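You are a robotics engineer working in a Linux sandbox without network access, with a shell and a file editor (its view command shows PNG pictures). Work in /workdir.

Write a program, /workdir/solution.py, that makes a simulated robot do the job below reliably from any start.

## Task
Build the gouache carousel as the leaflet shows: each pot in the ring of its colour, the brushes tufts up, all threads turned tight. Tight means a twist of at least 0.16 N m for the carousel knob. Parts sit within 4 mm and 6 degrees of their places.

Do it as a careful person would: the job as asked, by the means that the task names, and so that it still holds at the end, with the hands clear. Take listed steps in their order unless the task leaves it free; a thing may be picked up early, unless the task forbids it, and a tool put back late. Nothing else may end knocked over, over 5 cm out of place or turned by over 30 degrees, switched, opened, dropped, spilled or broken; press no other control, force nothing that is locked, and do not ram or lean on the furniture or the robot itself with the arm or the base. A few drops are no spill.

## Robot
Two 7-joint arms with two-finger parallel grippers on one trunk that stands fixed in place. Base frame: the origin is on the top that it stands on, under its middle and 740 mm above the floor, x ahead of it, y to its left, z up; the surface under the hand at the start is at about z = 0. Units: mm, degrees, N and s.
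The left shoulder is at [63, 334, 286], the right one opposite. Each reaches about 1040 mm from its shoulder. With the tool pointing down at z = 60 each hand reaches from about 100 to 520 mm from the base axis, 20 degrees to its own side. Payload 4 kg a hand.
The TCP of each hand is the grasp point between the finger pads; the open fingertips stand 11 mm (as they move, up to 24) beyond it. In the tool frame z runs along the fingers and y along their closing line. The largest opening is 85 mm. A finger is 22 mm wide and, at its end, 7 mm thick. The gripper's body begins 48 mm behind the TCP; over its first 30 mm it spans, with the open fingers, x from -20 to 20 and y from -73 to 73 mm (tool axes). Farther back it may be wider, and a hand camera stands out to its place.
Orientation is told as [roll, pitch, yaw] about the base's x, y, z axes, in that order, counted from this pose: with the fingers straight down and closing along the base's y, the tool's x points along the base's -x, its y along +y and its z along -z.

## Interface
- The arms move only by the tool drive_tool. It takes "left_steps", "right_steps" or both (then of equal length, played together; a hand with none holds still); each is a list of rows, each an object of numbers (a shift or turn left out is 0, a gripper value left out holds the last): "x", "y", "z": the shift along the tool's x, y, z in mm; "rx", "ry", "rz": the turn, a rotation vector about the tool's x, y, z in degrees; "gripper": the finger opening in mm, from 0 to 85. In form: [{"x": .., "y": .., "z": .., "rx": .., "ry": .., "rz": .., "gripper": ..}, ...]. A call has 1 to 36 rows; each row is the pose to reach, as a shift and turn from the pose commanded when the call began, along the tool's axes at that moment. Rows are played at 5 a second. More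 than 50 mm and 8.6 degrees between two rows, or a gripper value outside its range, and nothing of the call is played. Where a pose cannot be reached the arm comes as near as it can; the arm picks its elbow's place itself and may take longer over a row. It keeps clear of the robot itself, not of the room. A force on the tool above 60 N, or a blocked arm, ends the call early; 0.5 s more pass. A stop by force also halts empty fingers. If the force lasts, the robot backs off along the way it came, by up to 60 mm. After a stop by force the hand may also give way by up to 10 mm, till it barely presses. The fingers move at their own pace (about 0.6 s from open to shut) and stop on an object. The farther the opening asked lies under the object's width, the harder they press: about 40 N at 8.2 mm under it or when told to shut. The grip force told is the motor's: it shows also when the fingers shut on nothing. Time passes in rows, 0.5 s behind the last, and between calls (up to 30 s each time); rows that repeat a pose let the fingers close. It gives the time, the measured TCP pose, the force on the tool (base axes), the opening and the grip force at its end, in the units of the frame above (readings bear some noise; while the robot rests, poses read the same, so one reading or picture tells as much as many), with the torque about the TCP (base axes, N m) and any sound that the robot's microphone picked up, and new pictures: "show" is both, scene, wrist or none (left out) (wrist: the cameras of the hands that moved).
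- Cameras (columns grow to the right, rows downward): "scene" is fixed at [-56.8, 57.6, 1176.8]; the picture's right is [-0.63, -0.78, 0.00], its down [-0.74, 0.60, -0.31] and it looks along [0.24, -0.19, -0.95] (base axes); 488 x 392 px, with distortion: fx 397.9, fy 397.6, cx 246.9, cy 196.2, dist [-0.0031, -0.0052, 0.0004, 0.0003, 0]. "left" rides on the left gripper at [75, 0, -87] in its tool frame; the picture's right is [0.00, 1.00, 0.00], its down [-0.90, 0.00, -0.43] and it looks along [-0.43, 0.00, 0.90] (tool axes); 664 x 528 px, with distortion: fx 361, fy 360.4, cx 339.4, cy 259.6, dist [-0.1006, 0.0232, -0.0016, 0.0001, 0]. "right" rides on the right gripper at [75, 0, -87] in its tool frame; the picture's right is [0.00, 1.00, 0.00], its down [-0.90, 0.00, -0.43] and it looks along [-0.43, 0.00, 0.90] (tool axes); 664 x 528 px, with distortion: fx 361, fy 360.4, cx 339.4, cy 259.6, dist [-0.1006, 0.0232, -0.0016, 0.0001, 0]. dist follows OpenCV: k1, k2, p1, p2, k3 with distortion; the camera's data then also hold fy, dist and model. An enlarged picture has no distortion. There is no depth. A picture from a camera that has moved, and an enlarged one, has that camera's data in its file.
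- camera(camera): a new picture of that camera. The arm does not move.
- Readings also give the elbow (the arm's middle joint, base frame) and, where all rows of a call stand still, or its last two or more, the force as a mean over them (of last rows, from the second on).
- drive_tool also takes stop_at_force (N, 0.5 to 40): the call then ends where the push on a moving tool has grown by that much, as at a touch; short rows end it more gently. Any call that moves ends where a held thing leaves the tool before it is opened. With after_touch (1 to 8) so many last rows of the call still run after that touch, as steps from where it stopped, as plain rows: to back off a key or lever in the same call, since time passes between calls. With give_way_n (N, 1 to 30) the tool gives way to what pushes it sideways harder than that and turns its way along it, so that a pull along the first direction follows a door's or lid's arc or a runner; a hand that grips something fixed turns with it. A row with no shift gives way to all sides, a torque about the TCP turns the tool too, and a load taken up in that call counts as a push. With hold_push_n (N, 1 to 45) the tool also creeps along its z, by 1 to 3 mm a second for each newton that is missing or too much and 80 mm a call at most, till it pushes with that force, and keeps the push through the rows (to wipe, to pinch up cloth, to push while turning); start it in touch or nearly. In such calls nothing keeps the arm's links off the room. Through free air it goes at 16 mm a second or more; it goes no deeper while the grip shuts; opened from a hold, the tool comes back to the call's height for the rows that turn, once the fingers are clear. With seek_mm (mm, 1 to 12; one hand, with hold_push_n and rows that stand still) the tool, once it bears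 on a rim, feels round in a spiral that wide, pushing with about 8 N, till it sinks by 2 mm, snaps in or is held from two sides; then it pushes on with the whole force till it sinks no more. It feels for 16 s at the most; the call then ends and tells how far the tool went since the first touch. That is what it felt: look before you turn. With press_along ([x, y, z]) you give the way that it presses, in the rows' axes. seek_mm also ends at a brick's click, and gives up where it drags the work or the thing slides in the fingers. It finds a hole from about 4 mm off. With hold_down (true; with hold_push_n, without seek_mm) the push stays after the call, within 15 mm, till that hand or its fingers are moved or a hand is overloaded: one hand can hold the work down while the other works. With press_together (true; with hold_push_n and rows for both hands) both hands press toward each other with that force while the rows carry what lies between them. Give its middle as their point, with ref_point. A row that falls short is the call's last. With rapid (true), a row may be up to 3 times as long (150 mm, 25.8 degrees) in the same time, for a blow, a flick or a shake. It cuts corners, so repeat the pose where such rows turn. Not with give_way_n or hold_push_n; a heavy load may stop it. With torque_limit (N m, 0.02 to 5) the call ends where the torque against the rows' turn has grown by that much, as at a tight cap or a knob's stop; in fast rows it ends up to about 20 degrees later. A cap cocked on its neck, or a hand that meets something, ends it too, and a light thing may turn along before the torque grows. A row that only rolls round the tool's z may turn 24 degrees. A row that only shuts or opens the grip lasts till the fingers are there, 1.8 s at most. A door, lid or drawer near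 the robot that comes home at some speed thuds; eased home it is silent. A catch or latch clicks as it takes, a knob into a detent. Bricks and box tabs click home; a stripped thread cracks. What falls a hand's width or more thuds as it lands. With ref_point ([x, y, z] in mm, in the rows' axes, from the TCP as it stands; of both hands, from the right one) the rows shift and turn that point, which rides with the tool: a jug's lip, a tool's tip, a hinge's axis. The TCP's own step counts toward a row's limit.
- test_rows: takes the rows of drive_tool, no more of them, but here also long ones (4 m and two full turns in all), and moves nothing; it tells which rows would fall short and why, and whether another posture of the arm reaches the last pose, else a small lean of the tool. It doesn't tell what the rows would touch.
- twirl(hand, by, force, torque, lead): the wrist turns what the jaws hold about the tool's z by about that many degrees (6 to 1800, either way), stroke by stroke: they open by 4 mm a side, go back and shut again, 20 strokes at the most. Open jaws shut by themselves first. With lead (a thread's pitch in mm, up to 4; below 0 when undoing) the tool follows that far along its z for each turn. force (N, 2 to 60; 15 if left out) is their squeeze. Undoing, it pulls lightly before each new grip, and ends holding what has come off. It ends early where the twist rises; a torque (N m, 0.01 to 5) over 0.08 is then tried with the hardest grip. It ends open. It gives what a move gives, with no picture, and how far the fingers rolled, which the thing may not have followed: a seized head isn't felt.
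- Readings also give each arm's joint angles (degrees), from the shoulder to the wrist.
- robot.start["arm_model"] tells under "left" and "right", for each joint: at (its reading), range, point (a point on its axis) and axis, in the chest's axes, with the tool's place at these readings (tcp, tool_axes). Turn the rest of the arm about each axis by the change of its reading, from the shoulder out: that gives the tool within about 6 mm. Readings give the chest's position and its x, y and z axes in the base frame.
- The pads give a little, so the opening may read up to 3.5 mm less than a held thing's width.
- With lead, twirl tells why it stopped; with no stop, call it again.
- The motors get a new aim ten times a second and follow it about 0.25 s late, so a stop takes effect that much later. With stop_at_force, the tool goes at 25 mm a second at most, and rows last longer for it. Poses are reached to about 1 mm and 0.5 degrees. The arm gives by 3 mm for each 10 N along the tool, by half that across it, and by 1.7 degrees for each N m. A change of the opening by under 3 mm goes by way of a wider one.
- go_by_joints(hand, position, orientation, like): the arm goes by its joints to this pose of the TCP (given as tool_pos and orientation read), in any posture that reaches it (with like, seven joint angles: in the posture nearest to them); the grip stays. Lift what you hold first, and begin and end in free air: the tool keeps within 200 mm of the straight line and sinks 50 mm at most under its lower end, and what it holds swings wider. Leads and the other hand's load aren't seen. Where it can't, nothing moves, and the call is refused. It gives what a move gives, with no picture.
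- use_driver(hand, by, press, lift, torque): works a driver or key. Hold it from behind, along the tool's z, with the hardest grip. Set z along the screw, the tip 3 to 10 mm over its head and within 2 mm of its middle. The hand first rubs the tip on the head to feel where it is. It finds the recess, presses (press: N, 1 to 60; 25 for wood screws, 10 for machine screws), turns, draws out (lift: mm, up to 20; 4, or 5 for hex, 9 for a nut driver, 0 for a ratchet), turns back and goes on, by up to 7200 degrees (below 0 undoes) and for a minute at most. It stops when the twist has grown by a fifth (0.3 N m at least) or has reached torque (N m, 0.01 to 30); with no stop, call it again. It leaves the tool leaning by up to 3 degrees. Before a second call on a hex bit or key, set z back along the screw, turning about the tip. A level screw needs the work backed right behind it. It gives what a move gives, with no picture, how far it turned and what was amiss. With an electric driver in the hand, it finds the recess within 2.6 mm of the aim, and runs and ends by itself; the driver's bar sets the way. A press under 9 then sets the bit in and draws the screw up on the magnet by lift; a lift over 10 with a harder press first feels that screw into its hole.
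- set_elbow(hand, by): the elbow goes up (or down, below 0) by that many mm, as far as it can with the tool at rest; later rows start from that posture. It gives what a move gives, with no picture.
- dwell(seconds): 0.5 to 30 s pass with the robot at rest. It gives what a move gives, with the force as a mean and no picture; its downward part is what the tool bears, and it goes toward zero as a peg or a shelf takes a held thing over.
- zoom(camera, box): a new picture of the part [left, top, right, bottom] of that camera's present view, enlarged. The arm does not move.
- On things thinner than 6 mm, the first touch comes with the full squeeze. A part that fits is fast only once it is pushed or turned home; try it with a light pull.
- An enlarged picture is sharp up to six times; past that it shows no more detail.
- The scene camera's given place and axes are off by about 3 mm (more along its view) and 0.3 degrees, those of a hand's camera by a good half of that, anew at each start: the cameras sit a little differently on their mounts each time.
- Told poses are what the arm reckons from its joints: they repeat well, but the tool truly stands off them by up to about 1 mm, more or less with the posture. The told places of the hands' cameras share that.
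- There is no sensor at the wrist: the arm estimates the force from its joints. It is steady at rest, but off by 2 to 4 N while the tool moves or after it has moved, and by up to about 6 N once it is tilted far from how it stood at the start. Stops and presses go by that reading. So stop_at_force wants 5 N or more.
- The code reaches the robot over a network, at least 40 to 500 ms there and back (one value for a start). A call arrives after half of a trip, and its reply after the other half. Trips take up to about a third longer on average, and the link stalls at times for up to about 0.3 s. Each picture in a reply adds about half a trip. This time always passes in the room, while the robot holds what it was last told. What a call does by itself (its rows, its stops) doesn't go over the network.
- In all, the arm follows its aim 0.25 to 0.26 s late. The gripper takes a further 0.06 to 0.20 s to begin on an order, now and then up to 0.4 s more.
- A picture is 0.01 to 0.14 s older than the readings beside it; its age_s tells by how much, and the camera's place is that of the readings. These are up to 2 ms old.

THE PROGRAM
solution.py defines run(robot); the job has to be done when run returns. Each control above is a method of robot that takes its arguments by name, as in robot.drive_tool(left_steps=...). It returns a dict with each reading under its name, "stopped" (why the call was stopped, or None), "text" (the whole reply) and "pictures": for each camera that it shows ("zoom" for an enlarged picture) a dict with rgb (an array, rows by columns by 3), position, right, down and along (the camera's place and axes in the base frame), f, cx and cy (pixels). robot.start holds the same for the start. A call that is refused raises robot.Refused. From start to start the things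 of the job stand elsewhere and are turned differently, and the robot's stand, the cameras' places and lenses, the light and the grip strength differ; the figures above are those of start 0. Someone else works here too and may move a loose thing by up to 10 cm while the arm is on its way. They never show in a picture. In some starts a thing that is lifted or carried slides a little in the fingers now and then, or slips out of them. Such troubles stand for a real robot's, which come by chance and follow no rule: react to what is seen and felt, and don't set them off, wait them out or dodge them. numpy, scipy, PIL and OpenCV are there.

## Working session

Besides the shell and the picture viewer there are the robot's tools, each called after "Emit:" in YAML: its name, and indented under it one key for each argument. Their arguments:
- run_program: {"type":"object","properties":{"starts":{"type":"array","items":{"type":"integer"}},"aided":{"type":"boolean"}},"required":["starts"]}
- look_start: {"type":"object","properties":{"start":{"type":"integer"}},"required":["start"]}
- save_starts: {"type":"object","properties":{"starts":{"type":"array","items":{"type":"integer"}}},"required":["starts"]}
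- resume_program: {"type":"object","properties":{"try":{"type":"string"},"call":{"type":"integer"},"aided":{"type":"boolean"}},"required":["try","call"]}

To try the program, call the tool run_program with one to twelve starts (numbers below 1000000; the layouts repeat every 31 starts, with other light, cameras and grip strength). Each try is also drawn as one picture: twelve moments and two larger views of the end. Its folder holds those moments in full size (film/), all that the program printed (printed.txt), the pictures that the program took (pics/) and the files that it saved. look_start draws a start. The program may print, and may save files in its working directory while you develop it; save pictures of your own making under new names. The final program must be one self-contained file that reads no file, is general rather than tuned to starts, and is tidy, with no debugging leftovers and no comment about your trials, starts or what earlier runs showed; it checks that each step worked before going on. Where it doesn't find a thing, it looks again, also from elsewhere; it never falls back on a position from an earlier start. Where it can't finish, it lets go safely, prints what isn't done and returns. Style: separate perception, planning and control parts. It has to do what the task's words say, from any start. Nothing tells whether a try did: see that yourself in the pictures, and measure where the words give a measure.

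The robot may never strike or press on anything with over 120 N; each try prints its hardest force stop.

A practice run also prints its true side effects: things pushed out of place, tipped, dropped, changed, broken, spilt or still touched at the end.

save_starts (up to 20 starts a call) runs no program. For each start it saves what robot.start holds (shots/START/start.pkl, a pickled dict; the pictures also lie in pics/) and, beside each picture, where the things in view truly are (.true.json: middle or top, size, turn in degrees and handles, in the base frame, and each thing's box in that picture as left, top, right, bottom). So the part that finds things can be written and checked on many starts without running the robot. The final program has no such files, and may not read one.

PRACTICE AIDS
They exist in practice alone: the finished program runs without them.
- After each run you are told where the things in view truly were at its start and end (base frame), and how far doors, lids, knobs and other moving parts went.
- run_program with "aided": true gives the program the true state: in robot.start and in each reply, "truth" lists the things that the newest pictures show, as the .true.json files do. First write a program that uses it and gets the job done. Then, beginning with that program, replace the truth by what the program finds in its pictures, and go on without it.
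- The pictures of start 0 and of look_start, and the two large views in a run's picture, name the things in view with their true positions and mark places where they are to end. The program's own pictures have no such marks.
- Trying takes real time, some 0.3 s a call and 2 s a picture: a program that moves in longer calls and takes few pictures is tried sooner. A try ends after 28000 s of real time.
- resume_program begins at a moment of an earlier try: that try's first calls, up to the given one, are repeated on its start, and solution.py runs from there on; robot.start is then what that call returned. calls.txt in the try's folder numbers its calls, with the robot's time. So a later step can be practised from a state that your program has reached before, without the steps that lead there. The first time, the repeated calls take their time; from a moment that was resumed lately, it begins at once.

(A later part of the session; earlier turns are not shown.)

View /workdir/view/sheet0.png

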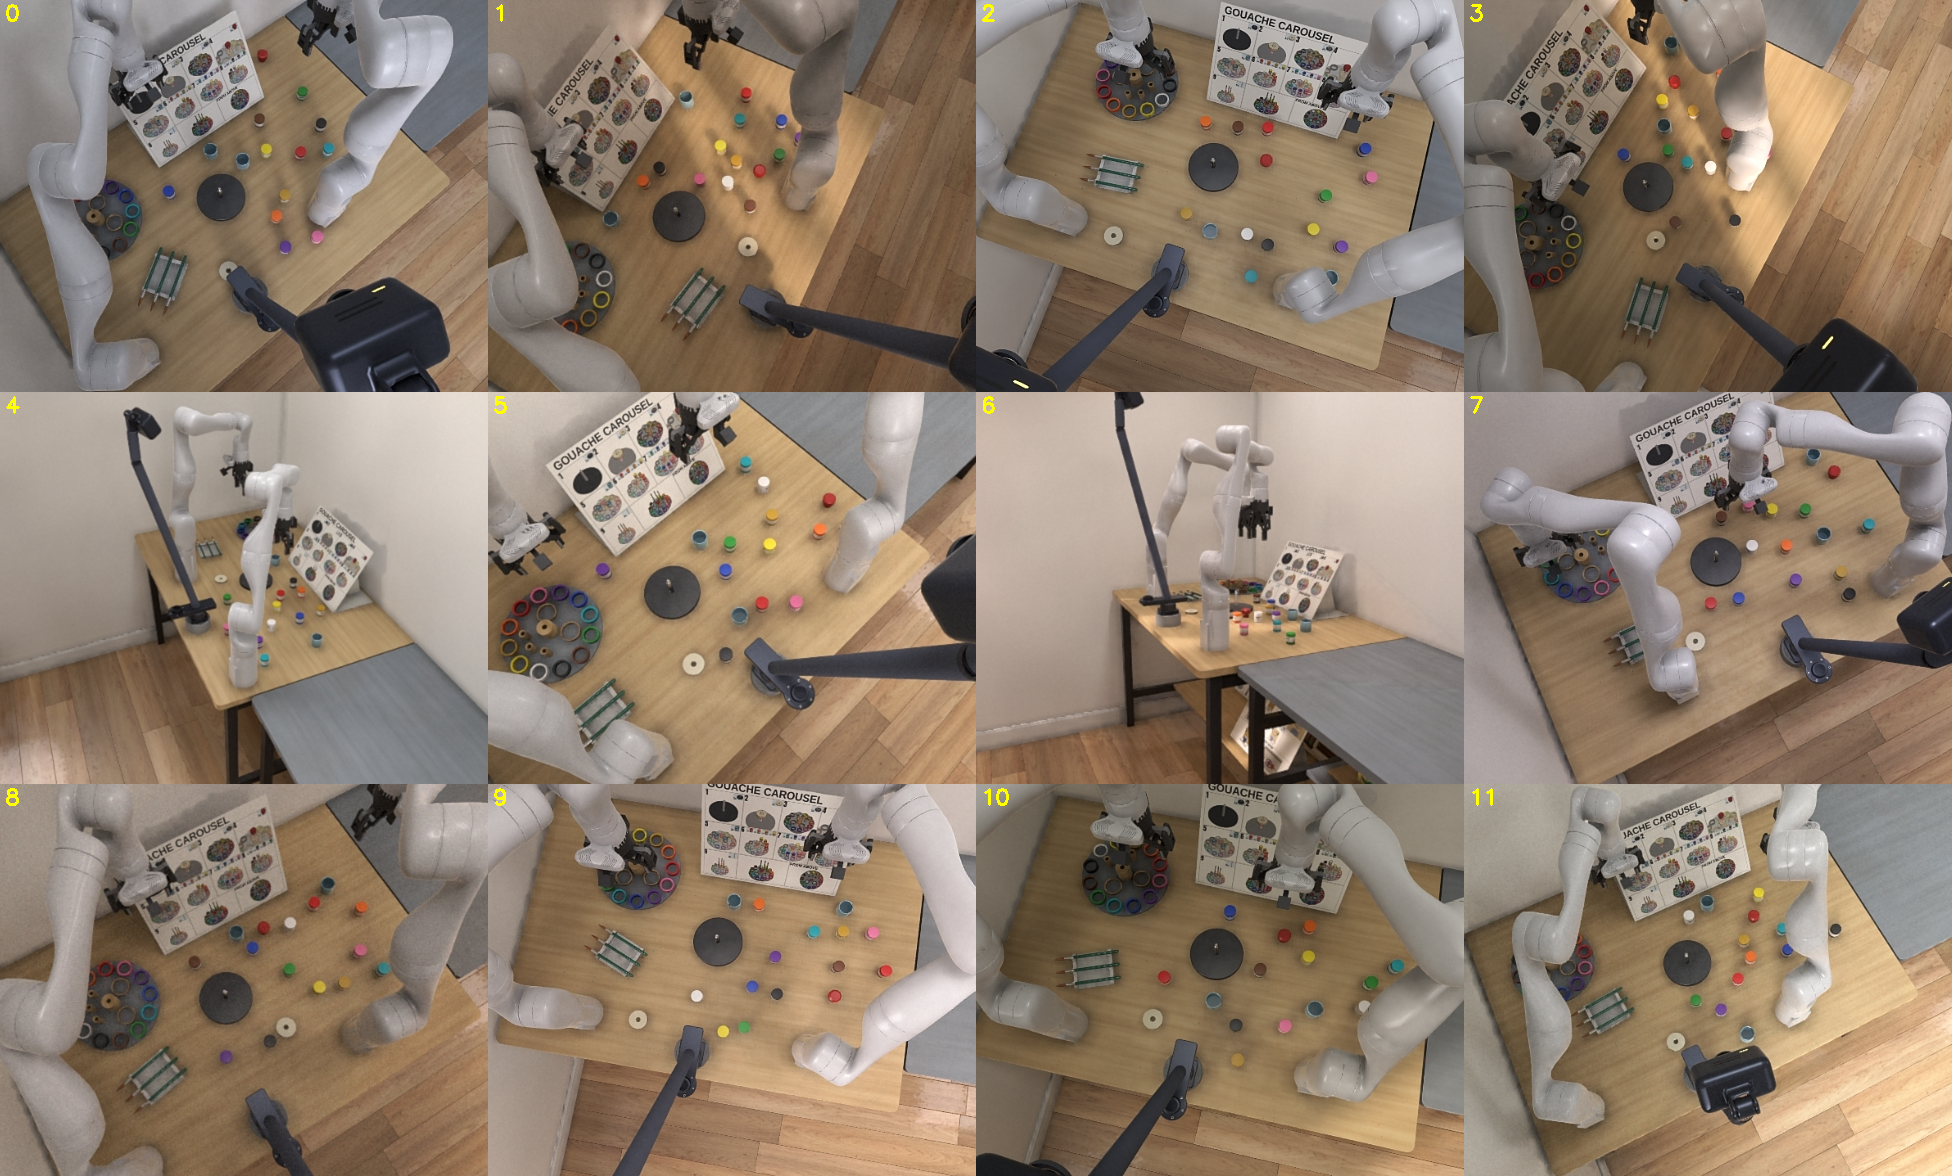

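View /workdir/view/sheet1.png

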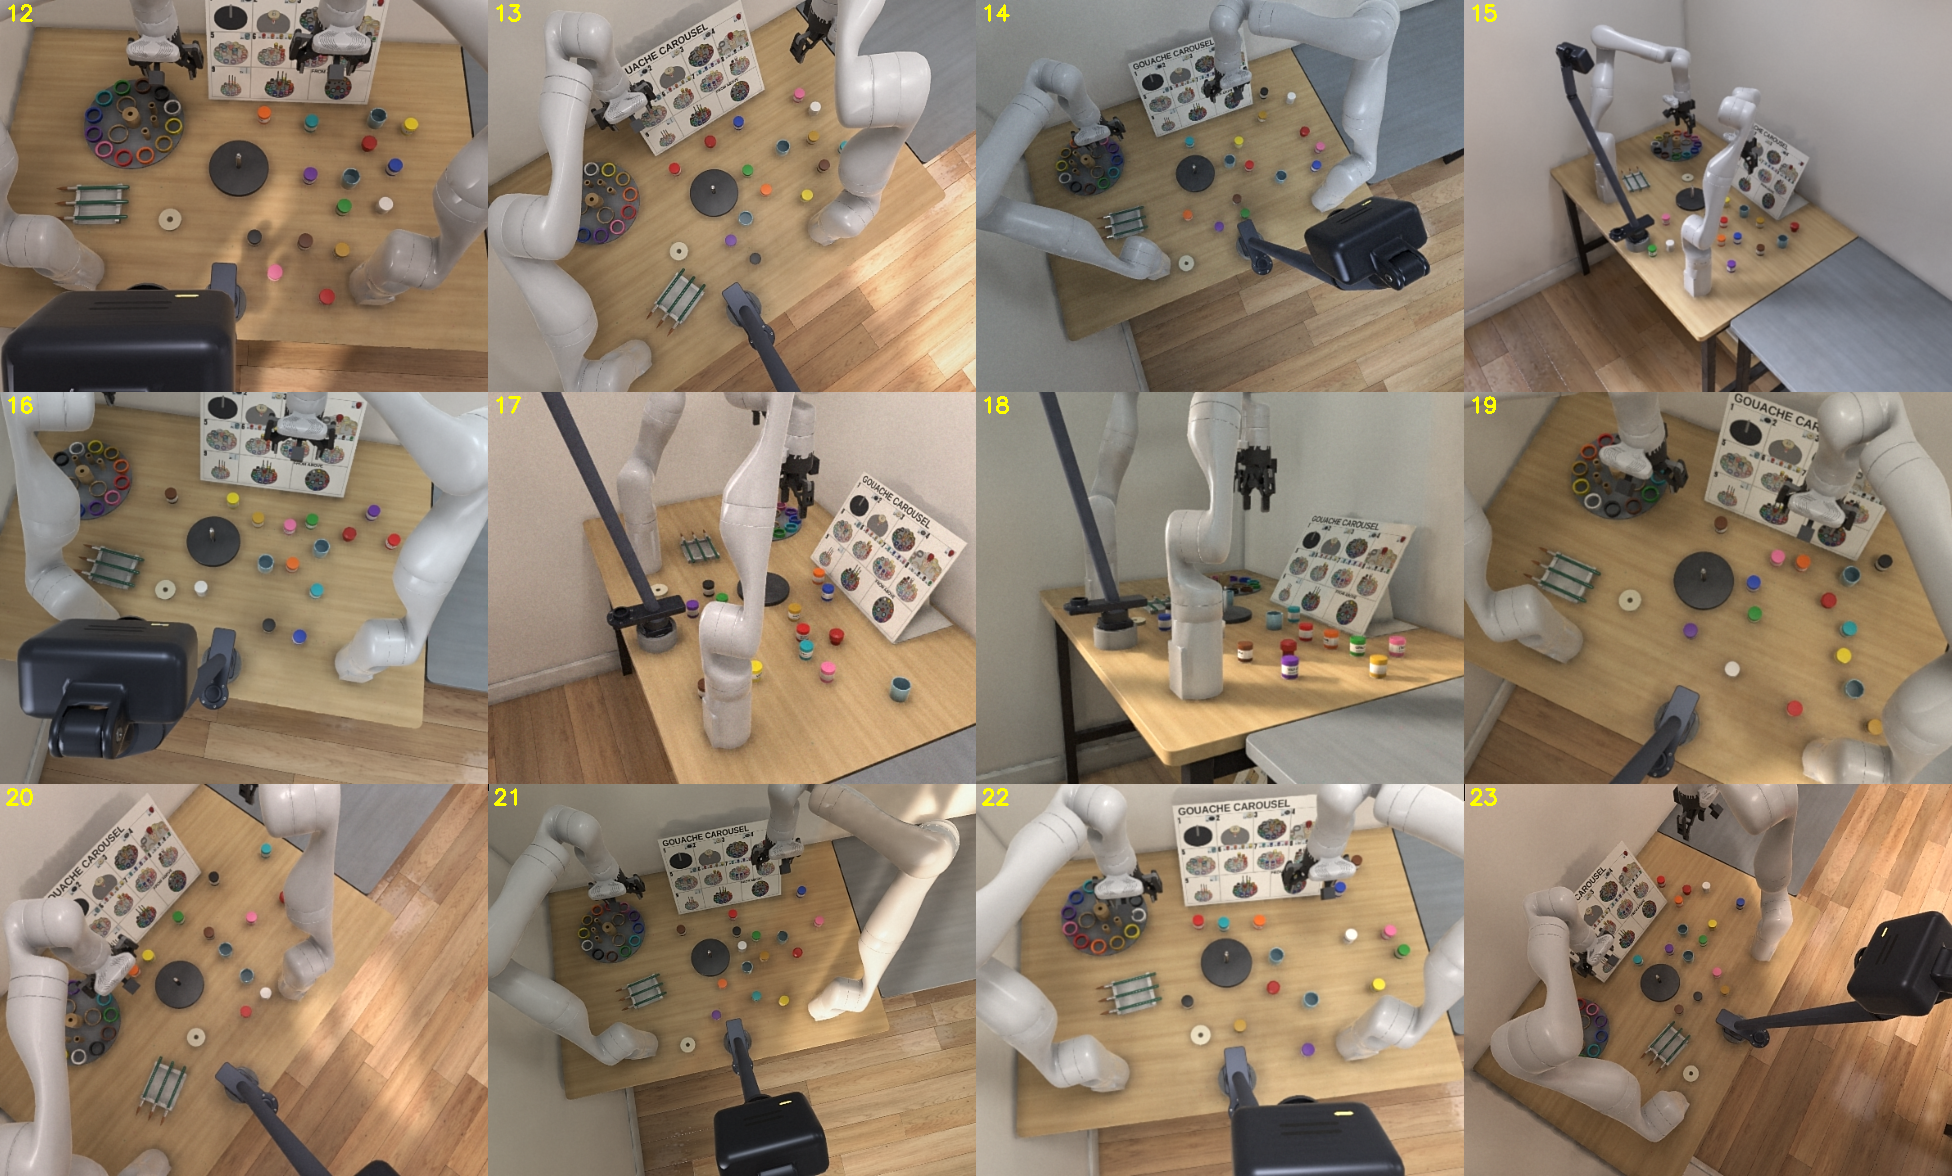

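View /workdir/view/sheet2.png

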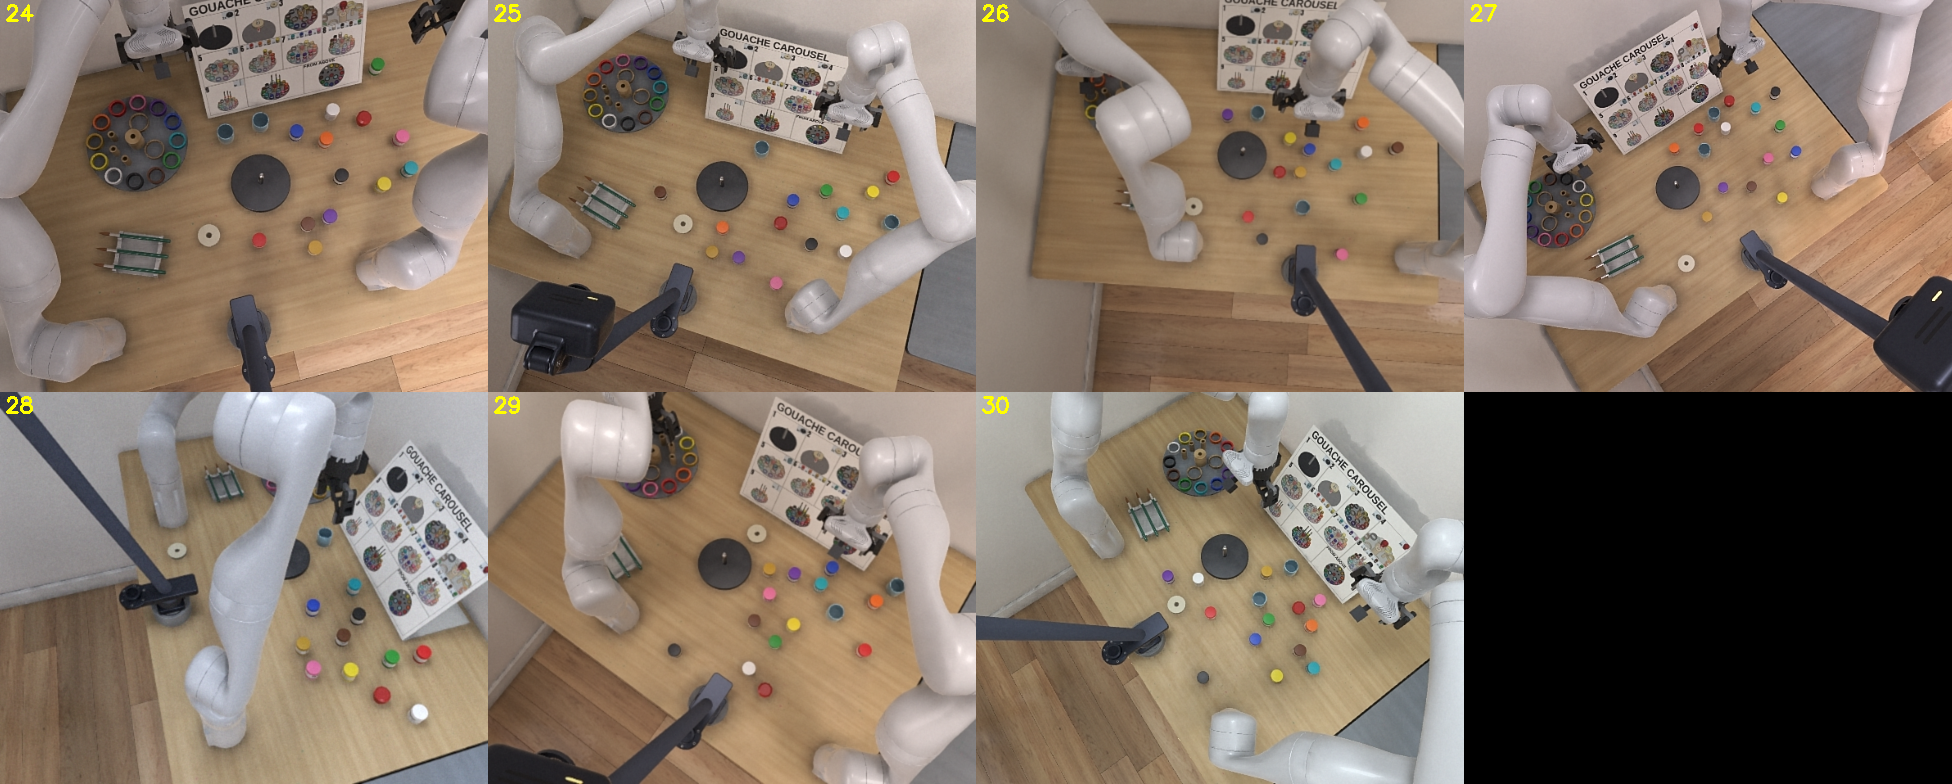

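```bash
cd /workdir; cat > dev/base.py <<'E'
import numpy as np, cv2, json, pickle, math
from scipy.spatial.transform import Rotation as Rot
from PIL import Image
R0=np.diag([-1.,1.,-1.])
def rpy(o): return Rot.from_euler('xyz',o,degrees=True).as_matrix()@R0
def down(yaw): return rpy([0,0,yaw])
class Arm:
    def __init__(s,robot,hand):
        s.r=robot;s.h=hand;s.last=robot.start
        s.p=np.array(robot.start[hand+'_tool_pos'],float);s.R=rpy(robot.start[hand+'_orientation'])
    def sync(s,res):
        s.last=res
        s.p=np.array(res[s.h+'_tool_pos'],float);s.R=rpy(res[s.h+'_orientation'])
    def rows(s,p,R,step=45,ang=8,g=None):
        d=s.R.T@(np.array(p,float)-s.p); w=Rot.from_matrix(s.R.T@R).as_rotvec(degrees=True)
        n=max(1,int(np.ceil(max(np.linalg.norm(d)/step,np.linalg.norm(w)/ang))))
        rows=[]
        for i in range(1,n+1):
            f=i/n
            r=dict(zip(['x','y','z','rx','ry','rz'],[float(v) for v in np.r_[d*f,w*f]]))
            if g is not None: r['gripper']=g
            rows.append(r)
        return rows
    def move(s,p,R=None,step=45,ang=8,g=None,hold=1,**kw):
        R=s.R if R is None else R
        rows=s.rows(p,R,step,ang,g)
        rows=rows+[rows[-1]]*hold
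        assert len(rows)<=36,len(rows)
        res=s.r.drive_tool(**{s.h+'_steps':rows},**kw)
        s.last=res
        if res['stopped']: s.sync(res); print('STOP',res['stopped'])
        else: s.p=np.array(p,float);s.R=R
        print(s.h,'->',np.round(p,1),'got',res[s.h+'_tool_pos'],res[s.h+'_orientation'],'F',res[s.h+'_force'],'w',res[s.h+'_grip_width'],'q',res[s.h+'_joint angles'],'t',res['t'])
        return res
def save(name,pic):
    Image.fromarray(pic['rgb']).save(name+'.png')
    pickle.dump(pic,open(name+'.pkl','wb'))
E
cat dev/base.py > solution.py; cat >> solution.py <<'E'
def run(robot):
    L=Arm(robot,'left');Rr=Arm(robot,'right')
    print(json.dumps(robot.start.get('truth')))
    print(robot.start.keys())
    r=Rr.move([350,-450,350],down(0))
    print(r['text'])
    r=L.move([420,300,330],down(0),show='both')
    print(r['text'])
    r=Rr.move([400,-200,330],rpy([0,-20,0]),show='wrist')
    save('leaf',r['pictures']['right'])
    for i,b in enumerate([[166,60,498,324],[100,60,340,250],[320,60,560,250],[100,200,340,390],[320,200,560,390]]):
        z=robot.zoom(camera='right',box=b); save(f'z{i}',z['pictures']['zoom']); print(z['text'],{k:v for k,v in z['pictures']['zoom'].items() if k!='rgb'},z['pictures']['zoom']['rgb'].shape)
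    r=L.move([450,217,200],down(0),show='wrist');save('wheel',r['pictures']['left'])
    r=L.move([230,217,200],down(0),show='wrist');save('brush',r['pictures']['left'])
    r=Rr.move([290,-90,200],down(0),show='wrist');save('base',r['pictures']['right'])
    print(json.dumps(r.get('truth')))
E
```

```text
(no output)
```

Emit:
run_program:
  starts: [0]
  aided: true

```text
start 0: the program ran to its end; ended at 16 s after 11 calls; force stops 0; side effects: none; picture: runs/004_start0/film.png
truly, at the start (base frame, mm): bearing ring middle [93.0, 5.0, 5.0], turned -90.0 degrees; paint wheel middle [459.0, 217.0, 25.0], turned 5.0 degrees; small lemon gouache pot middle [314.0, -317.0, 20.0], turned -61.0 degrees; small gold gouache pot middle [163.0, -265.0, 20.0], turned -169.0 degrees; small orange gouache pot middle [129.0, -203.0, 20.0], turned 66.0 degrees; small scarlet gouache pot middle [239.0, -395.0, 20.0], turned 113.0 degrees; small rose gouache pot middle [7.0, -256.0, 20.0], turned 31.0 degrees; small violet gouache pot middle [42.0, -164.0, 20.0], turned -94.0 degrees; small cobalt gouache pot middle [391.0, 1.0, 20.0], turned 38.0 degrees; small turquoise gouache pot middle [194.0, -470.0, 20.0], turned -122.0 degrees; small green gouache pot middle [399.0, -541.0, 20.0], turned -122.0 degrees; small umber gouache pot middle [409.0, -368.0, 20.0], turned -44.0 degrees; small black gouache pot middle [274.0, -511.0, 20.0], turned -1.0 degrees; small white gouache pot middle [160.0, -580.0, 20.0], turned 141.0 degrees; rinsing cup middle [420.0, -179.0, 20.0], turned 161.0 degrees; rinsing cup middle [331.0, -236.0, 20.0], turned 112.0 degrees
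truly, at the end (base frame, mm): bearing ring middle [93.0, 5.0, 5.0], turned -90.0 degrees; paint wheel middle [459.0, 217.0, 25.0], turned 5.0 degrees; small lemon gouache pot middle [314.0, -317.0, 20.0], turned -61.0 degrees; small gold gouache pot middle [163.0, -265.0, 20.0], turned -169.0 degrees; small orange gouache pot middle [129.0, -203.0, 20.0], turned 66.0 degrees; small scarlet gouache pot middle [239.0, -395.0, 20.0], turned 113.0 degrees; small cobalt gouache pot middle [391.0, 1.0, 20.0], turned 38.0 degrees; small turquoise gouache pot middle [194.0, -470.0, 20.0], turned -122.0 degrees; small green gouache pot middle [399.0, -541.0, 20.0], turned -122.0 degrees; small umber gouache pot middle [409.0, -368.0, 20.0], turned -44.0 degrees; small black gouache pot middle [274.0, -511.0, 20.0], turned -1.0 degrees; small white gouache pot middle [160.0, -580.0, 20.0], turned 141.0 degrees; rinsing cup middle [420.0, -179.0, 20.0], turned 161.0 degrees; rinsing cup middle [331.0, -236.0, 20.0], turned 112.0 degrees; gouache brush middle [156.0, 149.0, 16.0], turned 33.0 degrees; gouache brush middle [188.0, 170.0, 16.0], turned 33.0 degrees
] t 13.6
right -> [290 -90 200] got [289.7, -90.3, 199.4] [0.2, -0.1, -0.3] F [-2.0, -0.9, -1.6] w 85.2 q [-79.6, -52.4, -75.5, 114.7, -50.5, 85.6, -162.5] t 15.8
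[{"name": "bearing ring", "centre": [93.0, 5.0, 5.0], "size": [54.0, 51.0, 10.0], "yaw": -90.0, "tilt": 0, "foot_top_z": [0.0, 10.0]}, {"name": "paint wheel", "centre": [459.0, 217.0, 25.0], "size": [260.0, 260.0, 50.0], "yaw": 5.0, "tilt": 0, "foot_top_z": [0.0, 50.0]}, {"name": "small lemon gouache pot", "centre": [314.0, -317.0, 20.0], "size": [34.0, 34.0, 40.0], "yaw": -61.0, "tilt": 0, "foot_top_z": [0.0, 40.0]}, {"name": "small gold gouache pot", "centre": [163.0, -265.0, 20.0], "size": [34.0, 34.0, 40.0], "yaw": -169.0, "tilt": 0, "foot_top_z": [0.0, 40.0]}, {"name": "small orange gouache pot", "centre": [129.0, -203.0, 20.0], "size": [34.0, 34.0, 40.0], "yaw": 66.0, "tilt": 0, "foot_top_z": [0.0, 40.0]}, {"name": "small scarlet gouache pot", "centre": [239.0, -395.0, 20.0], "size": [34.0, 34.0, 40.0], "yaw": 113.0, "tilt": 0, "foot_top_z": [0.0, 40.0]}, {"name": "small rose gouache pot", "centre": [7.0, -256.0, 20.0], "size": [34.0, 34.0, 40.0], "yaw": 31.0, "tilt": 0, "foot_top_z": [0.0, 40.0]}, {"name": "small violet gouache pot", "centre": [42.0, -164.0, 20.0], "size": [34.0, 34.0, 40.0], "yaw": -94.0, "tilt": 0, "foot_top_z": [0.0, 40.0]}, {"name": "small cobalt gouache pot", "centre": [391.0, 1.0, 20.0], "size": [34.0, 34.0, 40.0], "yaw": 38.0, "tilt": 0, "foot_top_z": [0.0, 40.0]}, {"name": "small turquoise gouache pot", "centre": [194.0, -470.0, 20.0], "size": [34.0, 34.0, 40.0], "yaw": -122.0, "tilt": 0, "foot_top_z": [0.0, 40.0]}, {"name": "small green gouache pot", "centre": [399.0, -541.0, 20.0], "size": [34.0, 34.0, 40.0], "yaw": -122.0, "tilt": 0, "foot_top_z": [0.0, 40.0]}, {"name": "small umber gouache pot", "centre": [409.0, -368.0, 20.0], "size": [34.0, 34.0, 40.0], "yaw": -44.0, "tilt": 0, "foot_top_z": [0.0, 40.0]}, {"name": "small black gouache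 pot", "centre": [274.0, -511.0, 20.0], "size": [34.0, 34.0, 40.0], "yaw": -1.0, "tilt": 0, "foot_top_z": [0.0, 40.0]}, {"name": "rinsing cup", "centre": [420.0, -179.0, 20.0], "size": [42.0, 42.0, 40.0], "yaw": 161.0, "tilt": 0, "foot_top_z": [0.0, 40.0]}, {"name": "rinsing cup", "centre": [331.0, -236.0, 20.0], "size": [42.0, 42.0, 40.0], "yaw": 112.0, "tilt": 0, "foot_top_z": [0.0, 40.0]}, {"name": "gouache brush", "centre": [156.0, 149.0, 16.0], "size": [9.0, 9.0, 178.0], "yaw": 33.0, "tilt": 90, "foot_top_z": [11.0, 22.0]}]
```

```bash
cd /workdir; ls -R runs/004_start0; cut -c1-400 runs/004_start0/printed.txt; cat runs/004_start0/calls.txt | cut -c1-200
```

```text
runs/004_start0:
base.pkl
base.png
brush.pkl
brush.png
calls.txt
film
film.png
leaf.pkl
leaf.png
pics
printed.txt
solution.py
wheel.pkl
wheel.png
z0.pkl
z0.png
z1.pkl
z1.png
z2.pkl
z2.png
z3.pkl
z3.png
z4.pkl
z4.png

runs/004_start0/film:
00_0s.png
01_0s.png
02_4s.png
03_4s.png
04_4s.png
05_9s.png
06_9s.png
07_16s.png
08_16s.png
09_16s.png
10_16s.png
11_16s.png

runs/004_start0/pics:
000_left.json
000_left.png
000_right.json
000_right.png
000_scene.json
000_scene.png
002_left.json
002_left.png
002_scene.json
002_scene.png
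003_right.json
003_right.png
004_zoom.json
004_zoom.png
005_zoom.json
005_zoom.png
006_zoom.json
006_zoom.png
007_zoom.json
007_zoom.png
008_zoom.json
008_zoom.png
010_left.json
010_left.png
011_left.json
011_left.png
012_right.json
012_right.png
[{"name": "bearing ring", "centre": [93.0, 5.0, 5.0], "size": [54.0, 51.0, 10.0], "yaw": -90.0, "tilt": 0, "foot_top_z": [0.0, 10.0]}, {"name": "paint wheel", "centre": [459.0, 217.0, 25.0], "size": [260.0, 260.0, 50.0], "yaw": 5.0, "tilt": 0, "foot_top_z": [0.0, 50.0]}, {"name": "small lemon gouache pot", "centre": [314.0, -317.0, 20.0], "size": [34.0, 34.0, 40.0], "yaw": -61.0, "tilt": 0, "foot_
dict_keys(['stopped', 'text', 't', 'left_tool_pos', 'left_orientation', 'left_force', 'left_ft_torque', 'left_grip_width', 'left_grip_force', 'left_joint angles', 'left_elbow', 'right_tool_pos', 'right_orientation', 'right_force', 'right_ft_torque', 'right_grip_width', 'right_grip_force', 'right_joint angles', 'right_elbow', 'chest position', 'chest axes', 'truth', 'pictures', 'arm_model'])
right -> [ 350 -450  350] got [349.3, -449.9, 349.9] [-0.1, 0.0, 0.0] F [-0.2, -0.9, 0.0] w 85.2 q [-1.3, -0.3, 21.4, 98.9, 0.2, 81.3, -157.3] t 1.2
t: 1.2
left_tool_pos: [537.2, -86.2, 295.7]
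left_orientation: [0.0, 0.0, 0.2]
left_force: [-0.4, -0.4, -0.6]
left_ft_torque: [-0.02, -0.05, 0.03]
left_grip_width: 85.2
left_grip_force: 0.1
left_joint angles: [37.0, 50.9, -16.0, 30.6, 12.6, 99.3, 134.6]
left_elbow: [323.0, 139.0, 551.9]
right_tool_pos: [349.3, -449.9, 349.9]
right_orientation: [-0.1, 0.0, 0.0]
right_force: [-0.2, -0.9, 0.0]
right_ft_torque: [0.05, -0.12, 0.05]
right_grip_width: 85.2
right_grip_force: 0.1
right_joint angles: [-1.3, -0.3, 21.4, 98.9, 0.2, 81.3, -157.3]
right_elbow: [59.8, -336.0, 707.0]
right joints allow a turn about the tool's z of: [10.0, -330.0]
chest position: [-0.1, 0.1, 285.7]
chest axes: [[1.0, 0.0, 0.0], [0.0, 1.0, 0.0], [0.0, 0.0, 1.0]]
left -> [420 300 330] got [419.8, 300.5, 330.0] [-0.1, -0.1, 0.2] F [-0.6, -2.0, 0.1] w 85.2 q [-9.2, 7.9, -15.8, 94.1, 2.1, 78.2, 172.9] t 4.1
t: 4.1
left_tool_pos: [419.8, 300.5, 330.0]
left_orientation: [-0.1, -0.1, 0.2]
left_force: [-0.6, -2.0, 0.1]
left_ft_torque: [0.22, -0.09, 0.04]
left_grip_width: 85.2
left_grip_force: 0.1
left_joint angles: [-9.2, 7.9, -15.8, 94.1, 2.1, 78.2, 172.9]
left_elbow: [115.2, 344.9, 703.0]
right_tool_pos: [349.3, -450.3, 349.9]
right_orientation: [0.0, 0.0, 0.0]
right_force: [-0.1, -2.0, -0.7]
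right_ft_torque: [0.21, 0.0, -0.07]
right_grip_width: 85.2
right_grip_force: 0.0
right_joint angles: [-1.4, -0.3, 21.4, 98.9, 0.1, 81.4, -157.2]
right_elbow: [59.8, -336.0, 707.0]
left joints allow a turn about the tool's z of: [0.0, -350.0]
chest position: [-0.1, 0.1, 285.7]
chest axes: [[1.0, 0.0001, 0.0], [-0.0001, 1.0, 0.0], [0.0, 0.0, 1.0]]
right -> [ 400 -200  330] got [399.4, -200.3, 328.9] [0.0, -19.8, -0.1] F [0.6, -1.5, 1.2] w 85.2 q [-67.9, -23.9, -66.6, 109.0, -24.5, 62.0, -172.8] t 7.3
1.89 times; it has an f, cx and cy of its own {'position': array([ 300.1, -199.8,  385.8]), 'right': array([6.0e-04, 1.0e+00, 3.1e-03]), 'down': array([ 0.703 , -0.0025,  0.7112]), 'along': array([ 0.7112,  0.0018, -0.703 ]), 'f': 683.6, 'cx': 347.3, 'cy': 397.6, 'age_s': 0.088} (524, 664, 3)
2.56 times; it has an f, cx and cy of its own {'position': array([ 300.1, -199.9,  385.9]), 'right': array([7.0e-04, 1.0e+00, 3.2e-03]), 'down': array([ 0.7029, -0.0027,  0.7113]), 'along': array([ 0.7113,  0.0018, -0.7029]), 'f': 925.6, 'cx': 660.1, 'cy': 548.2, 'age_s': 0.092} (524, 664, 3)
2.58 times; it has an f, cx and cy of its own {'position': array([ 300.1, -199.8,  385.9]), 'right': array([7.e-04, 1.e+00, 3.e-03]), 'down': array([ 0.7028, -0.0026,  0.7114]), 'along': array([ 0.7114,  0.0017, -0.7028]), 'f': 931.1, 'cx': 54.5, 'cy': 548.3, 'age_s': 0.085} (524, 664, 3)
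2.60 times; it has an f, cx and cy of its own {'position': array([ 300.1, -199.8,  385.9]), 'right': array([7.0e-04, 1.0e+00, 2.9e-03]), 'down': array([ 0.7028, -0.0025,  0.7114]), 'along': array([ 0.7114,  0.0015, -0.7028]), 'f': 940.1, 'cx': 661.5, 'cy': 161.8, 'age_s': 0.086} (524, 664, 3)
2.62 times; it has an f, cx and cy of its own {'position': array([ 300.1, -199.8,  385.9]), 'right': array([7.0e-04, 1.0e+00, 2.9e-03]), 'down': array([ 0.7028, -0.0025,  0.7114]), 'along': array([ 0.7114,  0.0015, -0.7028]), 'f': 946.8, 'cx': 53.2, 'cy': 162.0, 'age_s': 0.1} (524, 664, 3)
left -> [450 217 200] got [449.6, 217.1, 199.4] [0.0, 0.0, 0.1] F [-0.2, 0.5, -0.7] w 85.2 q [4.0, 20.9, -16.0, 103.0, 6.8, 57.0, 157.1] t 11.3
left -> [230 217 200] got [229.9, 217.5, 199.1] [0.0, -0.2, 0.1] F [0.6, -0.8, -0.1] w 85.2 q [7.2, -5.8, -23.4, 133.7, -2.9, 51.4, 151.1] t 13.6
right -> [290 -90 200] got [289.7, -90.3, 199.4] [0.2, -0.1, -0.3] F [-2.0, -0.9, -1.6] w 85.2 q [-79.6, -52.4, -75.5, 114.7, -50.5, 85.6, -162.5] t 15.8
[{"name": "bearing ring", "centre": [93.0, 5.0, 5.0], "size": [54.0, 51.0, 10.0], "yaw": -90.0, "tilt": 0, "foot_top_z": [0.0, 10.0]}, {"name": "paint wheel", "centre": [459.0, 217.0, 25.0], "size": [260.0, 260.0, 50.0], "yaw": 5.0, "tilt": 0, "foot_top_z": [0.0, 50.0]}, {"name": "small lemon gouache pot", "centre": [314.0, -317.0, 20.0], "size": [34.0, 34.0, 40.0], "yaw": -61.0, "tilt": 0, "foot_
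1 1.2 s drive_tool
2 4.1 s drive_tool
3 7.3 s drive_tool
4 7.8 s zoom
5 8.2 s zoom
6 8.6 s zoom
7 9.0 s zoom
8 9.4 s zoom
9 11.3 s drive_tool
10 13.6 s drive_tool
11 15.8 s drive_tool
```

View /workdir/runs/004_start0/film.png

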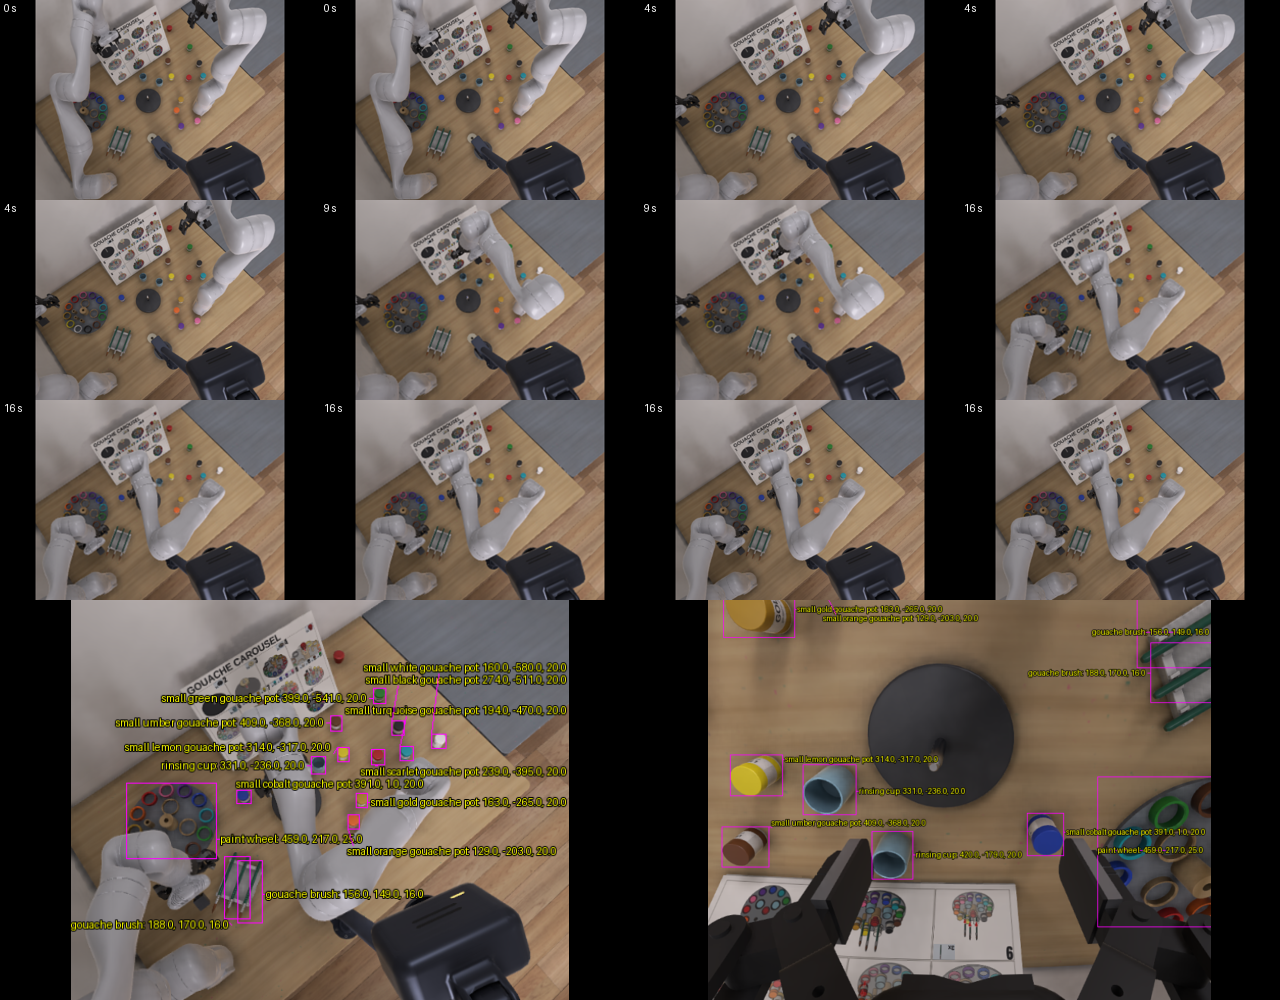

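```bash
cd /workdir/runs/004_start0; python3 -c "
from PIL import Image
import numpy as np
z=[np.array(Image.open(f'z{i}.png'))[::-1,::-1] for i in range(5)]
Image.fromarray(np.vstack([np.hstack([z[4],z[3]]),np.hstack([z[2],z[1]])])).save('/workdir/view/a.png')
Image.fromarray(np.hstack([np.array(Image.open(n+'.png')) for n in ['wheel','brush','base']])).save('/workdir/view/b.png')
"
```

```text
(no output)
```

View /workdir/view/a.png

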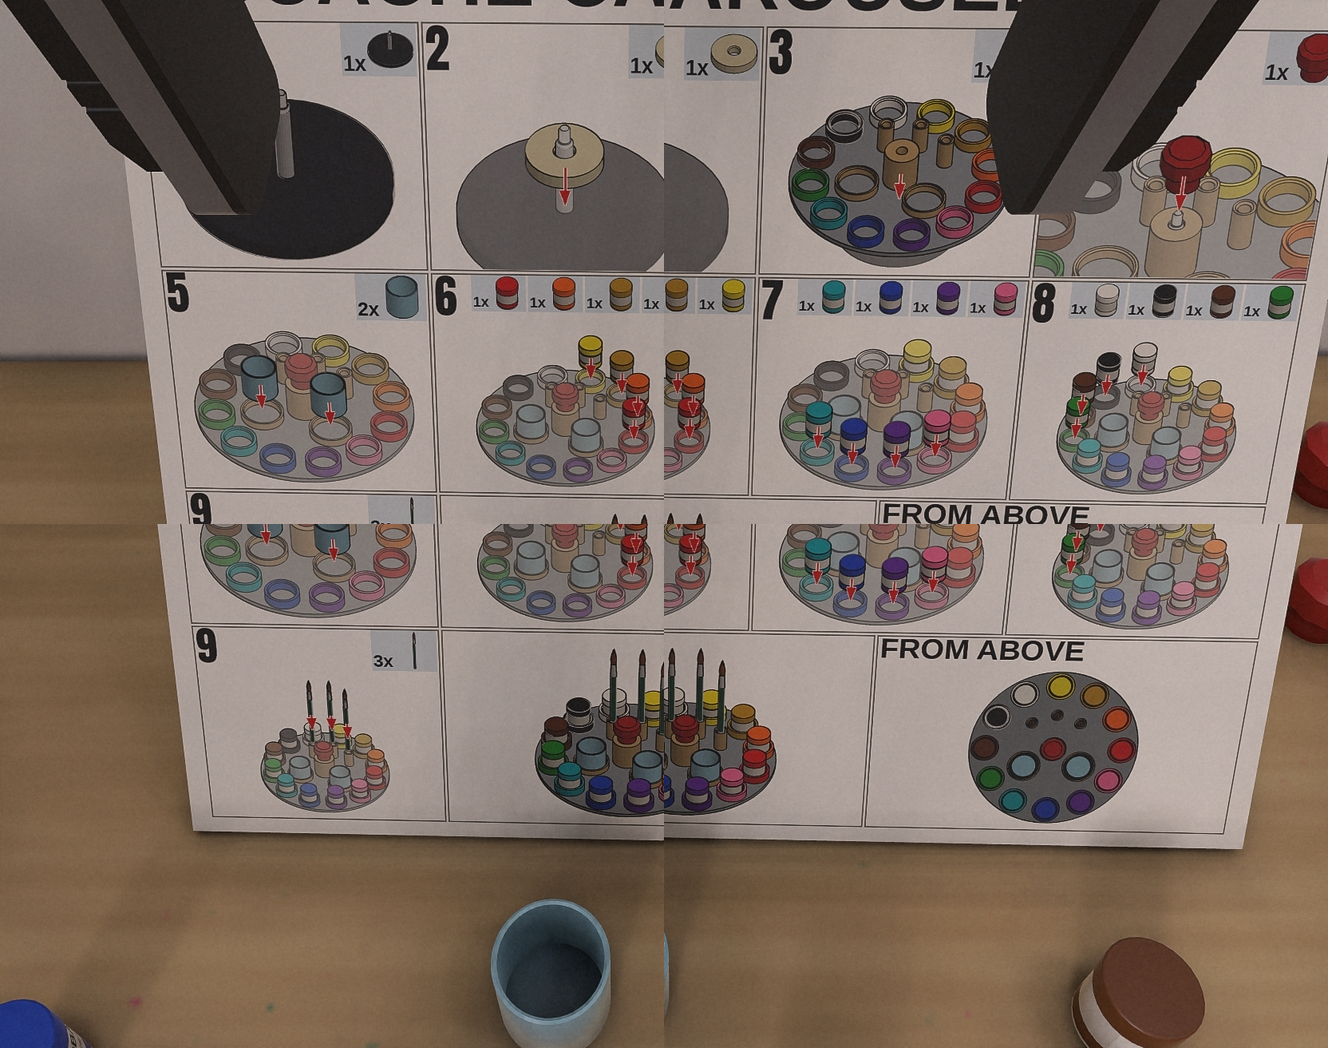

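View /workdir/view/b.png

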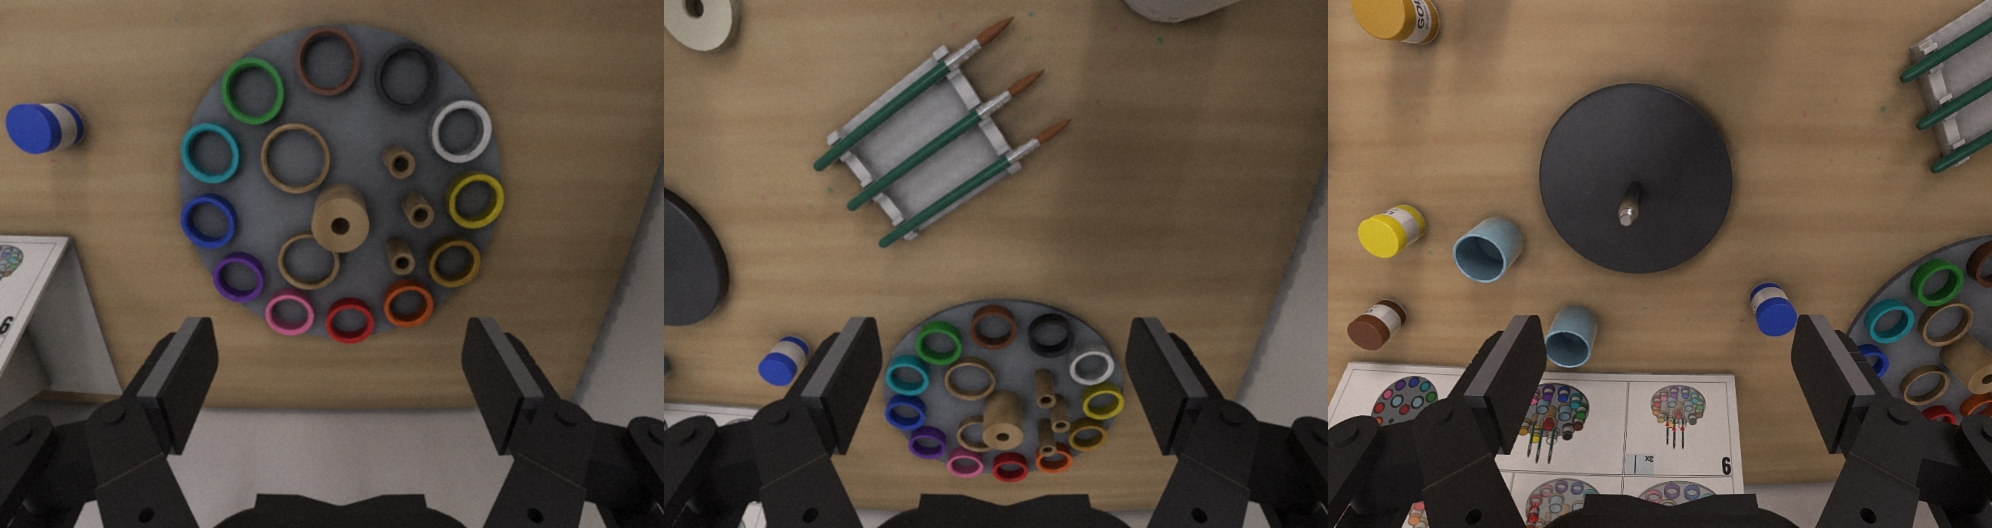

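```bash
cd /workdir; cat > dev/stats.py <<'E'
import json,numpy as np,cv2
im=np.full((1000,1600,3),255,np.uint8)
def P(x,y): return (int(800-y),int(800-x))
rows=[]
for s in range(31):
    T={}
    for c in ['scene','left','right']:
        for t in json.load(open(f'shots/{s}/pics/000_{c}.true.json'))['things']:
            T[(t['name'],tuple(t['centre']))]=t
    pts=[]
    for t in T.values():
        x,y,z=t['centre']
        col={'b':(0,140,200),'p':(100,100,100),'s':(255,0,0),'r':(200,200,0),'g':(0,150,0)}[t['name'][0]]
        cv2.circle(im,P(x,y),4,col,-1)
        if t['name'][0] in 'sr': pts.append((x,y))
        if t['name'][0]=='g':
            a=np.radians(t['yaw']); cv2.line(im,P(x,y),P(x-89*np.sin(a),y+89*np.cos(a)),col,1)
    pts=np.array(pts)
    dR=np.hypot(pts[:,0]-60,pts[:,1]+330); dL=np.hypot(pts[:,0]-60,pts[:,1]-330)
    D=np.linalg.norm(pts[:,None]-pts[None],axis=2)+np.eye(len(pts))*999
    print(s,len(pts),'minsep %.0f'%D.min(),[(int(a),int(b)) for a,b in sorted(zip(dR,dL)) if a<250],'max',int(dR.max()),'nearest origin',int(np.hypot(*pts.T).min()))
for y in(330,-330):
    for r in(46,240,730): cv2.circle(im,P(60,y),r,(0,0,0),1)
cv2.circle(im,P(0,0),10,(0,0,0),1)
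cv2.imwrite('view/a.png',im)
E
python3 dev/stats.py
```

```text
0 14 minsep 71 [(91, 588), (121, 603), (144, 537), (166, 494), (190, 746), (193, 811)] max 468 nearest origin 169
1 14 minsep 60 [(126, 745), (146, 568), (168, 817), (202, 692), (206, 624), (231, 854)] max 534 nearest origin 282
2 14 minsep 65 [(114, 755), (116, 544), (138, 572), (181, 696), (188, 778), (194, 511)] max 548 nearest origin 161
3 12 minsep 68 [(93, 639), (130, 753), (141, 530), (163, 631), (228, 656), (240, 450), (242, 792)] max 469 nearest origin 192
4 14 minsep 76 [(100, 633), (173, 542), (245, 418)] max 729 nearest origin 128
5 13 minsep 67 [(134, 717), (157, 505), (208, 602), (236, 446)] max 638 nearest origin 118
6 12 minsep 67 [(170, 595)] max 633 nearest origin 252
7 14 minsep 68 [(127, 533), (137, 551), (170, 713), (224, 593)] max 515 nearest origin 195
8 14 minsep 66 [(146, 712), (166, 651), (196, 824), (235, 813), (247, 448)] max 499 nearest origin 189
9 14 minsep 61 [(186, 562), (198, 466), (245, 493)] max 491 nearest origin 106
10 13 minsep 72 [(146, 575), (173, 657), (199, 461), (228, 789), (238, 446)] max 500 nearest origin 143
11 14 minsep 59 [(155, 505), (182, 579), (185, 757), (200, 656), (210, 477)] max 567 nearest origin 181
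12 14 minsep 77 [(96, 598), (108, 559), (173, 517), (187, 626), (191, 723), (218, 442)] max 492 nearest origin 133
13 14 minsep 68 [(108, 680), (190, 786), (206, 609), (228, 436), (237, 501)] max 486 nearest origin 143
14 14 minsep 62 [(128, 695), (181, 556), (203, 756)] max 558 nearest origin 115
15 13 minsep 67 [(148, 685), (224, 437), (237, 575), (246, 420)] max 470 nearest origin 89
16 14 minsep 64 [(151, 515), (206, 568), (235, 435)] max 678 nearest origin 155
17 13 minsep 63 [(110, 550), (162, 554)] max 585 nearest origin 127
18 13 minsep 69 [(174, 592), (185, 716)] max 631 nearest origin 150
19 14 minsep 64 [(126, 563), (132, 742), (170, 687), (235, 660)] max 606 nearest origin 172
20 11 minsep 63 [(91, 583), (144, 602), (169, 505), (232, 654), (245, 779)] max 488 nearest origin 209
21 14 minsep 63 [(140, 531), (243, 441)] max 606 nearest origin 122
22 14 minsep 68 [(132, 528), (161, 576), (176, 771)] max 564 nearest origin 141
23 14 minsep 76 [(207, 492), (212, 806), (219, 683), (230, 436), (234, 609)] max 509 nearest origin 147
24 14 minsep 57 [(155, 535), (165, 603), (193, 546), (206, 759), (238, 683)] max 530 nearest origin 205
25 14 minsep 74 [(103, 572), (185, 657), (203, 750), (224, 462)] max 512 nearest origin 148
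26 14 minsep 66 [(212, 448), (226, 525)] max 688 nearest origin 130
27 14 minsep 65 [(147, 658), (159, 508), (210, 579)] max 523 nearest origin 202
28 12 minsep 65 [(238, 636)] max 600 nearest origin 199
29 14 minsep 57 [] max 514 nearest origin 136
30 14 minsep 60 [(147, 513), (184, 652), (244, 546)] max 490 nearest origin 195
```

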